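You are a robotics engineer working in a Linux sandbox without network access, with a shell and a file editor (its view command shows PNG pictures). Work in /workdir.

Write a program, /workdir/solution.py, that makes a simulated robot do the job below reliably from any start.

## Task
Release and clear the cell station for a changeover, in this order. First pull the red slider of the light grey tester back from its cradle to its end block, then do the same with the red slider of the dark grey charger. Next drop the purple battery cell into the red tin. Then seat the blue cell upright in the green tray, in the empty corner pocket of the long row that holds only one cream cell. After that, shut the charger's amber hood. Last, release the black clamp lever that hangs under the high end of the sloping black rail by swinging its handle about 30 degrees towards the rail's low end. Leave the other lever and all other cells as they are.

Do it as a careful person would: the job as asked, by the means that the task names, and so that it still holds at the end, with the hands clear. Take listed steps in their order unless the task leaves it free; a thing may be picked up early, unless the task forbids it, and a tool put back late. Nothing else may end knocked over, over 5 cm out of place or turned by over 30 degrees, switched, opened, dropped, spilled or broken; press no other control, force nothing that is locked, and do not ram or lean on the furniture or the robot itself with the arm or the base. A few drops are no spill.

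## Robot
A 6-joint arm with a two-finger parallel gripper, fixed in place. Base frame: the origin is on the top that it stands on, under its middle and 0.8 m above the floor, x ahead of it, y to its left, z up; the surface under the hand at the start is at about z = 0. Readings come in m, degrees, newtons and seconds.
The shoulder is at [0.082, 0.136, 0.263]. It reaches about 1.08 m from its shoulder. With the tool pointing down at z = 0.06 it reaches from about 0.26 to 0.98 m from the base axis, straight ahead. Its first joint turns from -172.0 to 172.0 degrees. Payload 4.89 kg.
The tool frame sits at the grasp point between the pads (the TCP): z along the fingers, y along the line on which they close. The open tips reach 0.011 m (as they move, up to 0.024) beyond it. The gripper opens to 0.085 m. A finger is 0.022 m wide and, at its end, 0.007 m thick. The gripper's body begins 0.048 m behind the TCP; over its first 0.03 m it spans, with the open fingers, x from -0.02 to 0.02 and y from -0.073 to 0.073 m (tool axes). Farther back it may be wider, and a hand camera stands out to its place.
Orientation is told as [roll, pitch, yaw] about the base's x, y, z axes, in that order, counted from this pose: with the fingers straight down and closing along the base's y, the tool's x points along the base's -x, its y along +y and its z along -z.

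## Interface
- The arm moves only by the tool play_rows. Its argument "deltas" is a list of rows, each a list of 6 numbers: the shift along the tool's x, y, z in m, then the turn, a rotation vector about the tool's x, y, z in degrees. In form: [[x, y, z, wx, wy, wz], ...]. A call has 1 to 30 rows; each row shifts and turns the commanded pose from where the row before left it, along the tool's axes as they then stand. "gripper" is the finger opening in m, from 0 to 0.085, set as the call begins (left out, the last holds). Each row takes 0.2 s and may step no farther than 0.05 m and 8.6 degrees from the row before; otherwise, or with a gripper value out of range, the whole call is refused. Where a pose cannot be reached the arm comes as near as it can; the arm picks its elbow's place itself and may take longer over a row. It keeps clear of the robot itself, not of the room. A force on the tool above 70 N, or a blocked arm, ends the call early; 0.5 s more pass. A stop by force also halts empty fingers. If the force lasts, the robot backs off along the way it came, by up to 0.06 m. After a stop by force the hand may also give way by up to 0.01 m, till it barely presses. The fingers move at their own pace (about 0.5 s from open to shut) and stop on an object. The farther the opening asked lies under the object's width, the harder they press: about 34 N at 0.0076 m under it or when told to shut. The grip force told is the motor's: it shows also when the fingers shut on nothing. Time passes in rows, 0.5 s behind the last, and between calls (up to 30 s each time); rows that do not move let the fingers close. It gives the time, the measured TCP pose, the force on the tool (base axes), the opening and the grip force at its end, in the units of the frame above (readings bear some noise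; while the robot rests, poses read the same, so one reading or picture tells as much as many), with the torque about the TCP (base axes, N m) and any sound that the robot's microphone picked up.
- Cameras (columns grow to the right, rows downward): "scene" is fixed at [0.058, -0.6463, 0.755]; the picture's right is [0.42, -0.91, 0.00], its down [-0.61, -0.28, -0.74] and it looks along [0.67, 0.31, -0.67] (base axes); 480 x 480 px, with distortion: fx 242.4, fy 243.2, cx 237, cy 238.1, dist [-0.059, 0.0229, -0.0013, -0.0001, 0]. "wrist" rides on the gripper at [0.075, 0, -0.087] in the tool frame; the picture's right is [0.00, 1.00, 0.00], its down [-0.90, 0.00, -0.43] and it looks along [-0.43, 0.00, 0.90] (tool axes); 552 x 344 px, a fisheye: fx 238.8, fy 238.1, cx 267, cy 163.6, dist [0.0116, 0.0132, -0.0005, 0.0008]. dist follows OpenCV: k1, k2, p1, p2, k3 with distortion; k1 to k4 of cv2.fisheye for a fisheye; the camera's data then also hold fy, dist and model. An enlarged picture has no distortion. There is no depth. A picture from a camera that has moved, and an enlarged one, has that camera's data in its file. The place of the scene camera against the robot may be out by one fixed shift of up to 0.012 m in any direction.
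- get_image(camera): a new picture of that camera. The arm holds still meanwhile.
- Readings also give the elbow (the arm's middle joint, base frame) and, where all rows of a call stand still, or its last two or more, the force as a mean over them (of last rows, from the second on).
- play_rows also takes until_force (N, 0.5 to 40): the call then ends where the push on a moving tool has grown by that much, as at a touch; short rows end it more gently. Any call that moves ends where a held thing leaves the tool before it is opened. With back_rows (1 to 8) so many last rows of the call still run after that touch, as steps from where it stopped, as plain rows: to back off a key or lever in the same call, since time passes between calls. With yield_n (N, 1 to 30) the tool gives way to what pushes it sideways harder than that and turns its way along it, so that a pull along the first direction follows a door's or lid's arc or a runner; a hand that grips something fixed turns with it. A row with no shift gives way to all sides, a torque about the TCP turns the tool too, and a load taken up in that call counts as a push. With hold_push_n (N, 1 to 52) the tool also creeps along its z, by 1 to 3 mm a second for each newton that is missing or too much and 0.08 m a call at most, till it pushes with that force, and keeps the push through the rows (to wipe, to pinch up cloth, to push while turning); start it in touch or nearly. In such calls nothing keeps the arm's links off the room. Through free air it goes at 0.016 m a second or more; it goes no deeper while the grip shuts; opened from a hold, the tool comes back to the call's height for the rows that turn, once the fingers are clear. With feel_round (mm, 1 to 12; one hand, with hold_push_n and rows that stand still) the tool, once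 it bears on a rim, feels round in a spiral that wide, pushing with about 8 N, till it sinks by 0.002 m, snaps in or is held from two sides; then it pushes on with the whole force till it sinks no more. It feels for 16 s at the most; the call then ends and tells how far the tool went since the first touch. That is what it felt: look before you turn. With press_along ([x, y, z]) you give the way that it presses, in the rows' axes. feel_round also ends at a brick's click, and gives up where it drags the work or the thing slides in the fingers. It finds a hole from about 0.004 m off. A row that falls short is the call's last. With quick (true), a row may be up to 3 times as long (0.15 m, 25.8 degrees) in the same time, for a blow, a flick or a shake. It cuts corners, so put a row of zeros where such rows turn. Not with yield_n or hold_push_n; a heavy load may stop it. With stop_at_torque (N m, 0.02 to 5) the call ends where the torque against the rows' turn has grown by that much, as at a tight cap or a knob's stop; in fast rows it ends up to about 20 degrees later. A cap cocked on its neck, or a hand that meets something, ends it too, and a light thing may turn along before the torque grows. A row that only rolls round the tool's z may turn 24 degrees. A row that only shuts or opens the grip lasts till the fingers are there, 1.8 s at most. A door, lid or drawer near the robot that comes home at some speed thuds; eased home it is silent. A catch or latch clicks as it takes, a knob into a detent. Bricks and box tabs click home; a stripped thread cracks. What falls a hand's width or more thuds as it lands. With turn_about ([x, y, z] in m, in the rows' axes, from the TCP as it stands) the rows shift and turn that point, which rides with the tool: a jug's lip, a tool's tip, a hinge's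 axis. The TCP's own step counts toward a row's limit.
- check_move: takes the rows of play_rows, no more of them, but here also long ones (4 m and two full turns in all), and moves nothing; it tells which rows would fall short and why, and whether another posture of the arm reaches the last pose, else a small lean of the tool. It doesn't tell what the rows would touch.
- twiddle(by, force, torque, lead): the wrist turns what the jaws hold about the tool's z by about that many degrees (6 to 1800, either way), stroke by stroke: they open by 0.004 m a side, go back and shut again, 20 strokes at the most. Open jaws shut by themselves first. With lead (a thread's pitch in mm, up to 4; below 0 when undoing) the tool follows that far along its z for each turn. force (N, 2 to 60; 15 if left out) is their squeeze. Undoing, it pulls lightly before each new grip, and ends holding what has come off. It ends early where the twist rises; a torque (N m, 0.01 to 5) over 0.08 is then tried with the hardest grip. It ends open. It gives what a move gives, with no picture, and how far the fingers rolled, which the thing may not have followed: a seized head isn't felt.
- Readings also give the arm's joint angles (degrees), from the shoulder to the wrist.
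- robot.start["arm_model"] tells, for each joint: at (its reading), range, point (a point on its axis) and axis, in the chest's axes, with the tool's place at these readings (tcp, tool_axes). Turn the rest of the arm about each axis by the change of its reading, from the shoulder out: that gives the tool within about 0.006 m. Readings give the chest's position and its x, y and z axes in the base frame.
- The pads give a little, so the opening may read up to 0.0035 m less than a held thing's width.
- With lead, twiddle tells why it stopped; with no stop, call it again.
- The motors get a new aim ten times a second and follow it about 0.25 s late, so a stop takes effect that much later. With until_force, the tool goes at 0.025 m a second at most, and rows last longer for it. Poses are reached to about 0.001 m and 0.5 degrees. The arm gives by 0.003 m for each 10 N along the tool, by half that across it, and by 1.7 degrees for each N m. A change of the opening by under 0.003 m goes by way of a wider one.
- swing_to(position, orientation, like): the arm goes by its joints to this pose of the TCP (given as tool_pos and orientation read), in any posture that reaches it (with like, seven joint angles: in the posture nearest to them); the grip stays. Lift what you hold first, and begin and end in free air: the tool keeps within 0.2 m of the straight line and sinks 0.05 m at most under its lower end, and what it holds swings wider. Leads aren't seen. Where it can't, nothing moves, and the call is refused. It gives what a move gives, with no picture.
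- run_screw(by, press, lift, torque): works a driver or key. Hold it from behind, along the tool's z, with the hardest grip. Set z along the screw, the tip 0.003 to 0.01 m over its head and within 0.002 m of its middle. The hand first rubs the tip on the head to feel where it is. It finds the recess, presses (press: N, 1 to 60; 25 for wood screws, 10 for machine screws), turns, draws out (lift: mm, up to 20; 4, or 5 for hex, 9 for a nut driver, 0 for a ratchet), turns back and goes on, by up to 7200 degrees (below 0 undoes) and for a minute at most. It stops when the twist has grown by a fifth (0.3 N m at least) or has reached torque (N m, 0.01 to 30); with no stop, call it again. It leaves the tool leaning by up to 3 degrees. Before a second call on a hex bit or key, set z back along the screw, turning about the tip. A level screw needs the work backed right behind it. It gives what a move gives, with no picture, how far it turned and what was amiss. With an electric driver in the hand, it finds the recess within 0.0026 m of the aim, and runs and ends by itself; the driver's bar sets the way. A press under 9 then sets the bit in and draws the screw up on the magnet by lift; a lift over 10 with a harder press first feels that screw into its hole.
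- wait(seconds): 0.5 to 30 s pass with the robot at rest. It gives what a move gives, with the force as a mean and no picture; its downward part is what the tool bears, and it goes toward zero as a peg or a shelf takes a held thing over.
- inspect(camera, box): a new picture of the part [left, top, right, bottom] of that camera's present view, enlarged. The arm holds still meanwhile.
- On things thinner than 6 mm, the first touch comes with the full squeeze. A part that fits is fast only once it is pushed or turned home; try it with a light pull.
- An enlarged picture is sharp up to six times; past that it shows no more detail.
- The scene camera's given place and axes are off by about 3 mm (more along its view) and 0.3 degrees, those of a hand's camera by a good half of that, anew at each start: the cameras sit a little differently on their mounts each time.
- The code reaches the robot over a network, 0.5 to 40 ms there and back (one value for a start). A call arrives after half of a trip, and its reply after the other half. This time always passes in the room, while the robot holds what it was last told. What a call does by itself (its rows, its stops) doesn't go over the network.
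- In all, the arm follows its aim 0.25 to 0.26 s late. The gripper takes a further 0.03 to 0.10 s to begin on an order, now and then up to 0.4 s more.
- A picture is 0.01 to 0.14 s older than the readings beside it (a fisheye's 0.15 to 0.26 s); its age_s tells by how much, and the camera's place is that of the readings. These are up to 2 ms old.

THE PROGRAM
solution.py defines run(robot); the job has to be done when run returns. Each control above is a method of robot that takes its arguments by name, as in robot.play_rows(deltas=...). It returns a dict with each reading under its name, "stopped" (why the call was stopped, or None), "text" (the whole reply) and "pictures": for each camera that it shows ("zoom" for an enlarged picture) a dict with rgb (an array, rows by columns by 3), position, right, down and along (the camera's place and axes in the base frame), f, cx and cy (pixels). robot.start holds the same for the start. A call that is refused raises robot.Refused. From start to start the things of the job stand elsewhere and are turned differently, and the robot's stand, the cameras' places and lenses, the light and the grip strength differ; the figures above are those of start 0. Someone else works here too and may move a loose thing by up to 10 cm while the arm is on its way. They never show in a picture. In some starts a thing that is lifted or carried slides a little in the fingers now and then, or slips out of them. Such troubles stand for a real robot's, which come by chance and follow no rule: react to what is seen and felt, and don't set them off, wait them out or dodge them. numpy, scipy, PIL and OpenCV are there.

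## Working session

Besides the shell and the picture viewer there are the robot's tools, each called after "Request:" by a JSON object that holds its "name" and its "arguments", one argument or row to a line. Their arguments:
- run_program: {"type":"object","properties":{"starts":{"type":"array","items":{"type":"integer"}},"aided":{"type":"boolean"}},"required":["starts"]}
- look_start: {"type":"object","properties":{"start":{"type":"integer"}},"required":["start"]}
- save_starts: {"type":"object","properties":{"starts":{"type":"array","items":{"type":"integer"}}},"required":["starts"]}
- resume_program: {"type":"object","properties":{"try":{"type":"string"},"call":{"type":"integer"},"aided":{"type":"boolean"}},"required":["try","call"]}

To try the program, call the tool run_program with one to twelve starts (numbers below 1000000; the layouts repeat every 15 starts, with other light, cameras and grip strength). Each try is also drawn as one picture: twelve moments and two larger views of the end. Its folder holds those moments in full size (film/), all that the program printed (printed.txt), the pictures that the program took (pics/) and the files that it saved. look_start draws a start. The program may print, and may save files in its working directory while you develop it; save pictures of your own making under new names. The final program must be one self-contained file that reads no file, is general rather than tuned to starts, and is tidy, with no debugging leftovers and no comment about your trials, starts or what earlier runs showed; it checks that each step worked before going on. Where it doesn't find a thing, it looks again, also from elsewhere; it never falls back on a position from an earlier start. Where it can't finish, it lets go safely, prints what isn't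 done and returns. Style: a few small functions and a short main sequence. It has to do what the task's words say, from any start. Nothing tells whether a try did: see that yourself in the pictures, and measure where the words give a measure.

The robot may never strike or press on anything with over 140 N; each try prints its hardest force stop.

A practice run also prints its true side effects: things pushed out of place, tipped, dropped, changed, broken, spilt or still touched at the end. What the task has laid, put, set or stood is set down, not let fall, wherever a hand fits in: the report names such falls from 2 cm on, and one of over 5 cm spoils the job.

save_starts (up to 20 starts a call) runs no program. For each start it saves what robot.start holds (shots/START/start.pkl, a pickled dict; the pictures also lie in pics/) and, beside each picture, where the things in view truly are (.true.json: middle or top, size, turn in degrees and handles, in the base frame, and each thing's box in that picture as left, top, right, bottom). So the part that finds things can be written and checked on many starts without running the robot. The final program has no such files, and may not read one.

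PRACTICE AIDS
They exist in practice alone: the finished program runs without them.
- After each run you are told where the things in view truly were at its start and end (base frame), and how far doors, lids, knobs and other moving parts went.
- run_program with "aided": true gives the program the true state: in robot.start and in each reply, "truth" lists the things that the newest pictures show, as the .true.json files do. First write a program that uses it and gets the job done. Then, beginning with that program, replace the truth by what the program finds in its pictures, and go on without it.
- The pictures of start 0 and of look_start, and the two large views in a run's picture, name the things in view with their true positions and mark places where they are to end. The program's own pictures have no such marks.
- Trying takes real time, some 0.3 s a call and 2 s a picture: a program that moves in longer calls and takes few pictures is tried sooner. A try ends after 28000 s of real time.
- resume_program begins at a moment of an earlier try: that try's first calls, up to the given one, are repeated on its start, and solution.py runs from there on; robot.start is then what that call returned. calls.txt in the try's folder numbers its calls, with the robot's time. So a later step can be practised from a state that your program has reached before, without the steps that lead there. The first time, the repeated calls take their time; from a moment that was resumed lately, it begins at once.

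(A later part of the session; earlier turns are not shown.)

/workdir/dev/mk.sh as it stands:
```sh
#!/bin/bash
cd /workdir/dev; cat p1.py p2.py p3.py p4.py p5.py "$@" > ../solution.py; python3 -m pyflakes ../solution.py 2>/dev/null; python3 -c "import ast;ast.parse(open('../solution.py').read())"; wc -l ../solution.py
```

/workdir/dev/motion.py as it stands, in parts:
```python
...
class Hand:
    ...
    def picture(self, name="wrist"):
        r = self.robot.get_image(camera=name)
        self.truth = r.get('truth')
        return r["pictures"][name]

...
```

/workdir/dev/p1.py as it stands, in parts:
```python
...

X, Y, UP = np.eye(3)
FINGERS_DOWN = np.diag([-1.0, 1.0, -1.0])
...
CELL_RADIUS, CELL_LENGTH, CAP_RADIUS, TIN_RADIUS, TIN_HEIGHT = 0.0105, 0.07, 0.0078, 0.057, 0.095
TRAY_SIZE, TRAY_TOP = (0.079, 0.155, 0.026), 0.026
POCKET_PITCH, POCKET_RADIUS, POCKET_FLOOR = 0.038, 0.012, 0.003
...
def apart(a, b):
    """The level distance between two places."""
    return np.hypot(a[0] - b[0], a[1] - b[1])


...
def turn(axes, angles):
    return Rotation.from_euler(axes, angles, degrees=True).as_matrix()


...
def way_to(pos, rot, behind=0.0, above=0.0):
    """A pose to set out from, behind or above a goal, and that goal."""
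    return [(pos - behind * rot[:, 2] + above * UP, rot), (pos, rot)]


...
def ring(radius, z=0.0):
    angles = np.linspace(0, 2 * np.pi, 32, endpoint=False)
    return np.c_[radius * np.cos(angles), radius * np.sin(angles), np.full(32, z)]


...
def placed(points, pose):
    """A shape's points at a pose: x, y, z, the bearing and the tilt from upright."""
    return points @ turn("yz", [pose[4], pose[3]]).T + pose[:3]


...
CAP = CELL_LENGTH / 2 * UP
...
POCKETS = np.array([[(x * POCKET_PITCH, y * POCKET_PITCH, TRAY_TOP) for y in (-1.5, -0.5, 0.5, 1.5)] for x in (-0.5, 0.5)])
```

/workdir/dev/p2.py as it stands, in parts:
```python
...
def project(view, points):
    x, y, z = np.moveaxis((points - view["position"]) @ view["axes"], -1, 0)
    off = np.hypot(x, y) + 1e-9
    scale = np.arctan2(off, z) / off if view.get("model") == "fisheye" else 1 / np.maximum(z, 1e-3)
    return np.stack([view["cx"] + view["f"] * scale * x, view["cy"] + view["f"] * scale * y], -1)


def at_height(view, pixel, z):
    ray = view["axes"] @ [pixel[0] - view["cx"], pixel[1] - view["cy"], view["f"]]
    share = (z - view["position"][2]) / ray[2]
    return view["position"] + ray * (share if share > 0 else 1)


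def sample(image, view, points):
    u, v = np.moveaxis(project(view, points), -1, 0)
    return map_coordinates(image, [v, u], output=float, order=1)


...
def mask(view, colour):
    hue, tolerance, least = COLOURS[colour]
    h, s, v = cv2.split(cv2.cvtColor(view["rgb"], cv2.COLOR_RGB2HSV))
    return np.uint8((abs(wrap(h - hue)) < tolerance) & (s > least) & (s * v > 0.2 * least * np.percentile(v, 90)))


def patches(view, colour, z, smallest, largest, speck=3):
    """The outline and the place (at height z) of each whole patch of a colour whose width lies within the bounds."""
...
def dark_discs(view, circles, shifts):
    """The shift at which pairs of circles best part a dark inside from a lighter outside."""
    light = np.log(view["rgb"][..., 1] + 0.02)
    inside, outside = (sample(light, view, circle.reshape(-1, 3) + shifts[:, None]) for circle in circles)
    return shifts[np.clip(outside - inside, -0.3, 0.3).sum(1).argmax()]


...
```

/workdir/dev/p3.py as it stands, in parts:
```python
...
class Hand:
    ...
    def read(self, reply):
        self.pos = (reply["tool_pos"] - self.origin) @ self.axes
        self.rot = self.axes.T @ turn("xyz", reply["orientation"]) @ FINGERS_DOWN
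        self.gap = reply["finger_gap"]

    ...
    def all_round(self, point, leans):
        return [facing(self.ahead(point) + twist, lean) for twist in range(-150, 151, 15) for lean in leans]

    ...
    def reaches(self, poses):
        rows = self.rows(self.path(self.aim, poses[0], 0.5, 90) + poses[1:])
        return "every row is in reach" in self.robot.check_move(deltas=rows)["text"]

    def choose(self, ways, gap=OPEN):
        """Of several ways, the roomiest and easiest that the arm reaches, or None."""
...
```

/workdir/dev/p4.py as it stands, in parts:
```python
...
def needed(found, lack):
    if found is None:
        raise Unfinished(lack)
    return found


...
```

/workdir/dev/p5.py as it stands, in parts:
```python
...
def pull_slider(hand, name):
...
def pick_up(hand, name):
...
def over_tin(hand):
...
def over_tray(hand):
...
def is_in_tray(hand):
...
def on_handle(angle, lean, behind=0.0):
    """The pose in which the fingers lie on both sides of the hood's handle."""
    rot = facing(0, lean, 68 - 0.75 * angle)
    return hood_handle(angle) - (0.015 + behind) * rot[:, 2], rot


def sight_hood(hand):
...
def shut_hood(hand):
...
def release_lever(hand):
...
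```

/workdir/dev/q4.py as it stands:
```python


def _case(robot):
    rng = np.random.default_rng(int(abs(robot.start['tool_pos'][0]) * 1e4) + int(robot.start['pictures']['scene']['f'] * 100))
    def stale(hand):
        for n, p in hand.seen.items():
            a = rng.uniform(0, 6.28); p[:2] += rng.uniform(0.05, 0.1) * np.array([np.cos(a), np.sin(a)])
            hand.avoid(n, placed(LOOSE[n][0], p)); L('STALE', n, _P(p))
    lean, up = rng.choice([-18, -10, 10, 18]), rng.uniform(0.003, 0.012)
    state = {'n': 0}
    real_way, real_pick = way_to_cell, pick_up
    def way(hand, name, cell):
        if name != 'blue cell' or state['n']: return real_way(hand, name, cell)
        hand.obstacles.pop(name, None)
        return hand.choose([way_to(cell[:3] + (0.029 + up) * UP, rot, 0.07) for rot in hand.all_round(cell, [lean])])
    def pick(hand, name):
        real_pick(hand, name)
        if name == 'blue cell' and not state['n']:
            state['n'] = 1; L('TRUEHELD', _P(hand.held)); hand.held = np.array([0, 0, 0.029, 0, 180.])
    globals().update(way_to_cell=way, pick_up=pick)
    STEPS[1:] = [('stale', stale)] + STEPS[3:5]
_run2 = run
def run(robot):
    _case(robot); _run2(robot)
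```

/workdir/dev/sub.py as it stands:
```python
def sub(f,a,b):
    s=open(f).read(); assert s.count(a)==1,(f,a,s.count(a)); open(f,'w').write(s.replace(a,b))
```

```bash
cd /workdir/dev; cat p5*.py
```

```text
# ---- The steps

def pull_slider(hand, name):
    hand.grip(OPEN)
    now = start = sight_slider(hand, name)
    for _ in range(3):
        knob = np.r_[now[:2], KNOB_HEIGHT]
        ways = [way_to(knob - 0.017 * rot[:, 2], rot, 0.04) for rot in hand.all_round(knob, (0, 10, -10))]
        outside, (pos, _) = needed(hand.choose(ways), "there is no way to the slider")
        hand.travel(*outside)
        hand.feel(pos)
        hand.grip(0.01)
        at_end = hand.gap > 0.012 and hand.feel(hand.aim[0] + 0.022 * X, 10, 0.002)
        hand.grip(OPEN)
        hand.back_off(0.04)
        now = sight_slider(hand, name)
        if at_end and now[0] - start[0] > 0.75 * SLIDER_TRAVEL:
            return
    raise Unfinished("the slider does not come to its end block")


def way_to_cell(hand, name, cell):
    """A standing cell is taken from above; a fallen one aslant from its cap's end, or else across or by its ends."""
    def grips(sides, leans, shifts):
        turns = [facing(cell[3] + side, lean) for side in sides for lean in leans]
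        return [way_to(cell[:3] + shift * np.cross(rot[:, 1], UP) + 0.016 * rot[:, 2] / rot[2, 2], rot, 0.08)
                for rot in turns for shift in shifts]

    hand.obstacles.pop(name, None)
    if cell[4] < 45:
        return hand.choose([way_to(cell[:3] + 0.029 * UP, rot, 0.07) for rot in hand.all_round(cell, (0, 20, 35, -20))])
    return (hand.choose(grips([0], (-30, -45), [0.008]) + grips([180], (30, 45), [-0.008]))
            or hand.choose(grips((0, 180), (0, -30, 30), (0, -0.015, 0.015)))
            or hand.choose(grips((90, 270), (0, -20, 20), (0, -0.005, 0.005)), WIDE))


def pick_up(hand, name):
    for _ in range(3):
        hand.grip(OPEN)
        cell, (outside, (pos, rot)), _ = close_in(hand, name, lambda cell: way_to_cell(hand, name, cell), 0.09)
        axis = axis_of(cell) @ rot
        if abs(axis[1]) > 0.5:
            hand.grip(WIDE)
        hand.move(*outside)
        if not hand.feel(pos, 4):
            hand.grip(0)
            if hand.gap > 1.5 * CELL_RADIUS:
                middle = (cell[:3] - hand.pos) @ hand.rot * [1, 0, 1]
                hand.held = np.r_[middle, (90, 90) if abs(axis[1]) > 0.5 else (0, bearing(axis[[2, 0]]))]
                del hand.seen[name]
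                return hand.move(hand.aim[0] + 0.03 * UP)
            hand.grip(OPEN)
        hand.move(*outside)
    raise Unfinished(f"the {name} cannot be gripped")


def set_down(hand):
    """Stands the held cell on a free spot or, if the grip does not allow that, lays it there with its cap to the robot."""
    def way(lean, height):
        return hand.choose([way_to(spot + height * UP - rot @ hand.held[:3], rot, above=0.06)
                            for spot in FREE_SPOTS for rot in hand.all_round(spot, [lean])
                            if (rot @ axis_of(hand.held)) @ (unit(hand.base - spot) + UP) > 0.5])

    lean = hand.upright_lean()
    outside, (pos, _) = needed(way(lean, CELL_LENGTH / 2) or way(lean - 90 * np.sign(lean), CELL_RADIUS),
                               "there is no free spot for the cell")
    hand.travel(*outside)
    hand.feel(pos - 0.005 * UP, 3, 0.003)
    hand.release()
    hand.back_off(0.07)


def over_tin(hand):
    def plan(tin):
        hand.obstacles.pop("tin", None)
        load = np.zeros(3) if hand.held is None else hand.held[:3]
        way = hand.choose([way_to(tin[:3] - rot @ load * [0.5, 0.5, 0] + 0.076 * UP, rot, above=0.114)
                           for rot in hand.all_round(tin, (0, 15, 30))])
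        hand.avoid("tin", placed(TIN, tin))
        return way

    return close_in(hand, "tin", plan, 0.11)


def put_in_tin(hand):
    """Lowers the held cell into the tin, keeping the knuckles above the rim. One held by its ends is set down instead."""
    if hand.gap > OPEN:
        return set_down(hand)
    for _ in range(3):
        _, (outside, (pos, _)), _ = over_tin(hand)
        hand.move(*outside)
        hand.feel(pos, 4)
        if hand.pos[2] < TIN_HEIGHT + 0.01:
            hand.release(0.01)
        hand.move(*outside)
        if hand.held is None:
            return
    raise Unfinished("the cell does not go into the tin")


def is_in_tin(hand):
    tin, _, view = over_tin(hand)
    return any(apart(place, tin) < TIN_RADIUS for _, place in patches(view, "purple", 0.03, 0.015, 0.095))


def over_tray(hand):
    def plan(tray):
        turns = [facing(tray[3] + side, lean) for side in (0, 180) for lean in (0, 12, 24)]
        return hand.choose([way_to(tray[:3] + TRAY_TOP * UP - rot @ [0.045, 0, 0.16], rot) for rot in turns])

    tray, _, view = close_in(hand, "tray", plan, 0.13)
    empty = see_empty(view, tray)
    hand.avoid("tray", placed(TRAY, tray))
    if not empty.all():
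        hand.avoid("cream cells", np.vstack([pocket + CELL + 0.012 * UP for pocket in placed(POCKETS, tray)[~empty]]))
    return tray, empty, view


def put_in_tray(hand):
    """Seats the held cell. One that is held aslant or across is set down instead, to be gripped anew."""
    def foot():
        return placed(-CELL_LENGTH / 2 * UP, hand.held)

    def is_seated():
        return (hand.pos + hand.rot @ foot())[2] < TRAY_TOP / 2

    for _ in range(4):
        if abs(hand.upright_lean()) > 40:
            return set_down(hand)
        tray, empty, _ = over_tray(hand)
        pockets = placed(POCKETS, tray)
        corners = [pockets[row, end] for row in (0, 1) for end in (0, 3) if empty[row].sum() == 3 and empty[row, end]]
        if len(corners) != 1:
            continue
        del hand.obstacles["tray"]
        floor = np.r_[corners[0][:2], POCKET_FLOOR]
        ways = [way_to(floor - rot @ foot(), rot, above=0.085) for rot in hand.all_round(floor, [hand.upright_lean()])]
        outside, (pos, rot) = needed(hand.choose(ways), "there is no way to the pocket")
        hand.travel(*outside)
        hand.feel(pos + 0.04 * UP, 4)
        again = see_tray(hand.look(tray[:3] + TRAY_TOP * UP, 0.14))
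        view = hand.look(hand.pos + hand.rot @ hand.held[:3], 0.06)
        hand.held = see_held(in_frame(view, hand.pos, hand.rot), hand.held)
        if again is not None and apart(again, tray) < 0.008 and apart(*placed(np.array([CAP, -CAP]), hand.held) @ hand.rot.T) < 0.004:
            rim = see_rim(view, tray, corners[0])
            hand.move(rim + 0.01 * UP - hand.rot @ foot())
            hand.feel(hand.aim[0] - 0.042 * UP, 4, 0.003)
            if not is_seated():
                hand.follow([hand.aim] * 5, hold_push_n=8, feel_round=5, press_along=(-UP @ hand.rot).tolist())
            if is_seated():
                hand.release()
                return hand.back_off(0.06)
        hand.move(*outside)
    raise Unfinished("the cell does not go into its pocket")


def is_in_tray(hand):
    tray, empty, view = over_tray(hand)
    showing = np.r_[ring(CELL_RADIUS), ring(CELL_RADIUS, POCKET_FLOOR + CELL_LENGTH - TRAY_TOP)]
    cell = best_fit((fit(view, outline, showing, [*place[:2], TRAY_TOP, 0, 0], [0.1, 0.1, 2e-4, 0.01, 0.01])
                     for outline, place in patches(view, "blue", 0.05, 0.015, 0.08)), 1.8)
    pockets = placed(POCKETS, tray)
    return cell is not None and any(apart(cell, pockets[row, end]) < 0.008 and empty[row, 1:3].all()
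                                    for row in (0, 1) for end in (0, 3))


def deliver(hand, name, put, arrived):
    """Takes a cell to where it belongs, and fetches it anew if it does not arrive."""
    for _ in range(8):
        try:
            pick_up(hand, name)
            put(hand)
        except Slipped:
            print(f"The {name} slipped out of the fingers.")
            hand.grip(OPEN)
        if arrived(hand):
            return
    raise Unfinished(f"the {name} does not stay where it belongs")


def on_handle(angle, lean, behind=0.0):
    """The pose in which the fingers lie on both sides of the hood's handle."""
    rot = facing(0, lean, 68 - 0.75 * angle)
    return hood_handle(angle) - (0.015 + behind) * rot[:, 2], rot


def sight_hood(hand):
    for offset in (0, 0.04, -0.03):
        above = hood_handle(0) + [0.04, 0.02 + offset, 0.15]
        way = hand.choose([way_to(above, facing(0, lean)) for lean in (0, -20, -35)])
        if way is not None:
            hand.travel(*way[0])
            angle = see_hood(hand.look(hood_handle(40), 0.09))
            if angle is not None:
                return angle
    raise Unfinished("the hood's handle is not to be seen")


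def shut_hood(hand):
    angle = sight_hood(hand)
    for _ in range(3):
        lean = needed(next((lean for lean in (0, -20, -35, -45) if hand.reaches(
            [on_handle(angle, lean, 0.06), on_handle(angle / 2, lean), on_handle(-8, lean, 0.06)])), None), "there is no way to the hood")
        hand.grip(0.03)
        hand.travel(*on_handle(angle, lean, 0.06))
        hand.feel(on_handle(angle, lean)[0])
        hand.grip(0.012)
        hand.follow([on_handle(a, lean) for a in np.linspace(angle, min(angle, 8), 20)])
        hand.follow([on_handle(a, lean) for a in np.arange(min(angle, 7), -7, -0.5)], until_force=12)
        home = hand.pos[2] < on_handle(1.5, lean)[0][2]
        hand.move(hand.aim[0] + 0.001 * UP - 0.05 * hand.rot[:, 2])
        angle = sight_hood(hand)
        if home and angle < 5:
            return
    raise Unfinished("the hood does not stay shut")


def release_lever(hand):
    rot = facing(40, 60)
    beside = lever_tip(0) + [-0.026, 0.01, 0.008]
    stands = [(lever_tip(0) + [-0.07, -0.155, 0.07], facing(50, 55)), (beside - 0.13 * rot[:, 2], rot)]

    def sight(order):
        hand.grip(WIDE)
        views = []
        for pose in order:
            hand.travel(*pose)
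            views.append(hand.look((LEVER_HUB + lever_tip(16)) / 2, 0.08))
        return needed(see_lever(views), "the lever is not to be seen")

    _, shift = sight(stands)
    for _ in range(3):
        hand.travel(*stands[1])
        hand.grip(0)
        if not hand.feel(beside + shift * X - TIP * rot[:, 2], 5, 0.01):
            hand.feel(hand.aim[0] + [0.058, 0, 0.008], 14, 0.003)
            hand.move(hand.aim[0] - [0.012, 0, 0.002])
        hand.move(*stands[1])
        if sight(stands[::-1])[0] >= 28:
            return
    raise Unfinished("the lever does not swing far enough")


def let_go(hand):
    """Sets a held cell down and draws the hand away."""
    with suppress(Unfinished, Slipped):
        if hand.held is not None:
            return set_down(hand)
    with suppress(Unfinished):
        hand.release()
        if hand.pos[2] < 0.2:
            hand.back_off(0.07)


STEPS = [("find the station", find_station),
         ("pull back the tester's slider", lambda hand: pull_slider(hand, "tester")),
         ("pull back the charger's slider", lambda hand: pull_slider(hand, "charger")),
         ("drop the purple cell into the tin", lambda hand: deliver(hand, "purple cell", put_in_tin, is_in_tin)),
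         ("seat the blue cell in the tray", lambda hand: deliver(hand, "blue cell", put_in_tray, is_in_tray)),
         ("shut the hood", shut_hood),
         ("release the lever", release_lever)]


def run(robot):
    hand = Hand(robot)
    for index, (_, step) in enumerate(STEPS):
        try:
            step(hand)
        except (Unfinished, robot.Refused) as trouble:
            let_go(hand)
            print(f"Stopped: {trouble}. Not done: " + "; ".join(name for name, _ in STEPS[index:]) + ".")
            return
    print("All steps are done.")
```

```bash
cd /workdir/dev; cp ../solution.py /tmp/dev_build_backup.py; mkdir -p bak; cp p?.py bak/; ./mk.sh; awk 'length > 120 {print FILENAME": "FNR": "length": "$0}' p1.py p2.py p3.py p4.py p5.py
python3 - <<'E'
import ast,re
src=open('/workdir/solution.py').read()
t=ast.parse(src)
names=set()
for n in ast.walk(t):
    if isinstance(n,(ast.FunctionDef,ast.ClassDef)): names.add(n.name)
    if isinstance(n,ast.Name) and isinstance(n.ctx,ast.Store): names.add(n.id)
    if isinstance(n,ast.alias): names.add(n.asname or n.name)
    if isinstance(n,ast.arg): names.add(n.arg)
for n in sorted(names):
    c=len(re.findall(r'\b'+n+r'\b',src))
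    if c<2: print('once',n)
E
```

```text
866 ../solution.py
p1.py: 45: 125: ZONES = np.array([(-0.15, -0.13, 0), (0.08, 0.1, 0), (-0.15, 0.24, 0), (0.15, -0.13, 0), (-0.38, -0.12, 0), (-0.33, 0.2, 0)])
p1.py: 125: 123: POCKETS = np.array([[(x * POCKET_PITCH, y * POCKET_PITCH, TRAY_TOP) for y in (-1.5, -0.5, 0.5, 1.5)] for x in (-0.5, 0.5)])
p2.py: 41: 126:     solid = cv2.morphologyEx(mask(view, colour), cv2.MORPH_OPEN, cv2.getStructuringElement(cv2.MORPH_ELLIPSE, (speck, speck)))
p2.py: 80: 122:                      for outline, place in patches(view, "red", near[2], 0.02, 0.05, 9) if apart(place, near) < 0.035), 2)
p2.py: 97: 121:                 guess = at_height(view, project(view, place), (CELL_RADIUS if tilt else CELL_LENGTH / 2) + 0.035 * aloft)
p2.py: 118: 129:     return sample(mask(view, "green") | mask(view, "blue"), view, placed(POCKETS, tray)[:, :, None] + ring(0.006)).mean(-1) > 0.5
p2.py: 138: 125:     cap = placed(CAP, held) + dark_discs(view, [placed(ring(CAP_RADIUS + d) + CAP, held) for d in (-0.0006, 0.0006)], shifts)
p3.py: 26: 121:         (self.pos, self.rot), self.aim = (((p - origin) @ axes, axes.T @ r) for p, r in ((self.pos, self.rot), self.aim))
p3.py: 66: 129:         return p0 + share * (p1 - p0), turn("z", h0 + share * (h1 - h0)) @ level @ Rotation.from_rotvec(share * tilt).as_matrix()
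p4.py: 14: 123:     """Takes the hand towards the base, where there is room to turn. An arm that is hemmed in first swings to the front."""
p4.py: 86: 122:     return hand.choose([way_to(place - rot @ [0.07, 0, height], rot) for rot in hand.all_round(place, (0, 20))], hand.gap)
p5.py: 58: 123:     """Stands the held cell on a free spot or, if the grip does not allow that, lays it there with its cap to the robot."""
p5.py: 86: 122:     """Lowers the held cell into the tin, keeping the knuckles above the rim. One held by its ends is set down instead."""
p5.py: 144: 134:         if again is not None and apart(again, tray) < 0.008 and apart(*placed(np.array([CAP, -CAP]), hand.held) @ hand.rot.T) < 0.004:
p5.py: 203: 138:             [on_handle(angle, lean, 0.06), on_handle(angle / 2, lean), on_handle(-8, lean, 0.06)])), None), "there is no way to the hood")
once Y
once __init__
once run
```

```bash
cd /workdir/dev; python3 - <<'E'
from sub import sub
sub('p1.py','X, Y, UP = np.eye(3)','X, _, UP = np.eye(3)')
sub('p1.py','ZONES = np.array([(-0.15, -0.13, 0), (0.08, 0.1, 0), (-0.15, 0.24, 0), (0.15, -0.13, 0), (-0.38, -0.12, 0), (-0.33, 0.2, 0)])',
 'ZONES = np.array([(-0.15, -0.13, 0), (0.08, 0.1, 0), (-0.15, 0.24, 0),\n                  (0.15, -0.13, 0), (-0.38, -0.12, 0), (-0.33, 0.2, 0)])')
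sub('p1.py','POCKETS = np.array([[(x * POCKET_PITCH, y * POCKET_PITCH, TRAY_TOP) for y in (-1.5, -0.5, 0.5, 1.5)] for x in (-0.5, 0.5)])',
 'POCKETS = np.array([[(x * POCKET_PITCH, y * POCKET_PITCH, TRAY_TOP) for y in (-1.5, -0.5, 0.5, 1.5)]\n                    for x in (-0.5, 0.5)])')
sub('p2.py','''    solid = cv2.morphologyEx(mask(view, colour), cv2.MORPH_OPEN, cv2.getStructuringElement(cv2.MORPH_ELLIPSE, (speck, speck)))
''','''    disc = cv2.getStructuringElement(cv2.MORPH_ELLIPSE, (speck, speck))
    solid = cv2.morphologyEx(mask(view, colour), cv2.MORPH_OPEN, disc)
''')
sub('p2.py','''                     for outline, place in patches(view, "red", near[2], 0.02, 0.05, 9) if apart(place, near) < 0.035), 2)''',
'''                     for outline, place in patches(view, "red", near[2], 0.02, 0.05, 9)
                     if apart(place, near) < 0.035), 2)''')
sub('p2.py','''                guess = at_height(view, project(view, place), (CELL_RADIUS if tilt else CELL_LENGTH / 2) + 0.035 * aloft)
''','''                height = (CELL_RADIUS if tilt else CELL_LENGTH / 2) + 0.035 * aloft
                guess = at_height(view, project(view, place), height)
''')
sub('p2.py','''    return sample(mask(view, "green") | mask(view, "blue"), view, placed(POCKETS, tray)[:, :, None] + ring(0.006)).mean(-1) > 0.5
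''','''    mouths = placed(POCKETS, tray)[:, :, None] + ring(0.006)
    return sample(mask(view, "green") | mask(view, "blue"), view, mouths).mean(-1) > 0.5
''')
sub('p2.py','''    cap = placed(CAP, held) + dark_discs(view, [placed(ring(CAP_RADIUS + d) + CAP, held) for d in (-0.0006, 0.0006)], shifts)
''','''    circles = [placed(ring(CAP_RADIUS + d) + CAP, held) for d in (-0.0006, 0.0006)]
    cap = placed(CAP, held) + dark_discs(view, circles, shifts)
''')
sub('p3.py','''        (self.pos, self.rot), self.aim = (((p - origin) @ axes, axes.T @ r) for p, r in ((self.pos, self.rot), self.aim))
''','''        self.pos, self.rot = (self.pos - origin) @ axes, axes.T @ self.rot
        self.aim = (self.aim[0] - origin) @ axes, axes.T @ self.aim[1]
''')
sub('p3.py','''        return p0 + share * (p1 - p0), turn("z", h0 + share * (h1 - h0)) @ level @ Rotation.from_rotvec(share * tilt).as_matrix()
''','''        rot = turn("z", h0 + share * (h1 - h0)) @ level @ Rotation.from_rotvec(share * tilt).as_matrix()
        return p0 + share * (p1 - p0), rot
''')
sub('p4.py','''"""Takes the hand towards the base, where there is room to turn. An arm that is hemmed in first swings to the front."""''',
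'''"""Takes the hand towards the base, where there is room to turn. A hemmed-in arm first swings to the front."""''')
sub('p4.py','''    return hand.choose([way_to(place - rot @ [0.07, 0, height], rot) for rot in hand.all_round(place, (0, 20))], hand.gap)
''','''    turns = hand.all_round(place, (0, 20))
    return hand.choose([way_to(place - rot @ [0.07, 0, height], rot) for rot in turns], hand.gap)
''')
sub('p5.py','''"""Stands the held cell on a free spot or, if the grip does not allow that, lays it there with its cap to the robot."""''',
'''"""Stands the held cell on a free spot or, if the grip does not allow that, lays it there, cap to the robot."""''')
sub('p5.py','''"""Lowers the held cell into the tin, keeping the knuckles above the rim. One held by its ends is set down instead."""''',
'''"""Lowers the held cell into the tin, with the knuckles above the rim. One held by its ends is set down instead."""''')
sub('p5.py','''        if again is not None and apart(again, tray) < 0.008 and apart(*placed(np.array([CAP, -CAP]), hand.held) @ hand.rot.T) < 0.004:
''','''        upright = apart(*placed(np.array([CAP, -CAP]), hand.held) @ hand.rot.T) < 0.004
        if upright and again is not None and apart(again, tray) < 0.008:
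''')
sub('p5.py','''def shut_hood(hand):
    angle = sight_hood(hand)
    for _ in range(3):
        lean = needed(next((lean for lean in (0, -20, -35, -45) if hand.reaches(
            [on_handle(angle, lean, 0.06), on_handle(angle / 2, lean), on_handle(-8, lean, 0.06)])), None), "there is no way to the hood")
''','''def shut_hood(hand):
    """Leads the hood down by its handle till it bears on the charger."""
    def in_reach(lean):
        return hand.reaches([on_handle(angle, lean, 0.06), on_handle(angle / 2, lean), on_handle(-8, lean, 0.06)])

    angle = sight_hood(hand)
    for _ in range(3):
        lean = needed(next(filter(in_reach, (0, -20, -35, -45)), None), "there is no way to the hood")
''')
sub('p5.py','''def pull_slider(hand, name):
''','''def pull_slider(hand, name):
    """Pulls a slider by its knob till the end block is felt, and looks how far it has come."""
''')
sub('p5.py','''def pick_up(hand, name):
''','''def pick_up(hand, name):
    """Grips a cell, notes how it sits in the fingers and lifts it."""
''')
sub('p5.py','''def over_tin(hand):
''','''def over_tin(hand):
    """Takes the hand above the tin. Gives what close_in gives."""
''')
sub('p5.py','''def over_tray(hand):
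''','''def over_tray(hand):
    """Takes the hand above the tray. Gives the tray's pose, which pockets are empty and the picture."""
''')
sub('p5.py','''def is_in_tray(hand):
''','''def is_in_tray(hand):
    """Whether the blue cell stands in a corner pocket of the row whose middle pockets are empty."""
''')
sub('p5.py','''def release_lever(hand):
''','''def release_lever(hand):
    """Pushes the lever's handle to its stop with the shut fingers, and looks at its angle from two sides."""
''')
E
./mk.sh; awk 'length > 120 {print FILENAME": "FNR": "length": "$0}' ../solution.py; grep -n "open(\|truth\|pickle\|imwrite" ../solution.py; grep -n '\bY\b' dbg.py q3.py q4.py; tail -25 ../solution.py
```

```text
886 ../solution.py
    with suppress(Unfinished):
        hand.release()
        if hand.pos[2] < 0.2:
            hand.back_off(0.07)


STEPS = [("find the station", find_station),
         ("pull back the tester's slider", lambda hand: pull_slider(hand, "tester")),
         ("pull back the charger's slider", lambda hand: pull_slider(hand, "charger")),
         ("drop the purple cell into the tin", lambda hand: deliver(hand, "purple cell", put_in_tin, is_in_tin)),
         ("seat the blue cell in the tray", lambda hand: deliver(hand, "blue cell", put_in_tray, is_in_tray)),
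         ("shut the hood", shut_hood),
         ("release the lever", release_lever)]


def run(robot):
    hand = Hand(robot)
    for index, (_, step) in enumerate(STEPS):
        try:
            step(hand)
        except (Unfinished, robot.Refused) as trouble:
            let_go(hand)
            print(f"Stopped: {trouble}. Not done: " + "; ".join(name for name, _ in STEPS[index:]) + ".")
            return
    print("All steps are done.")
```

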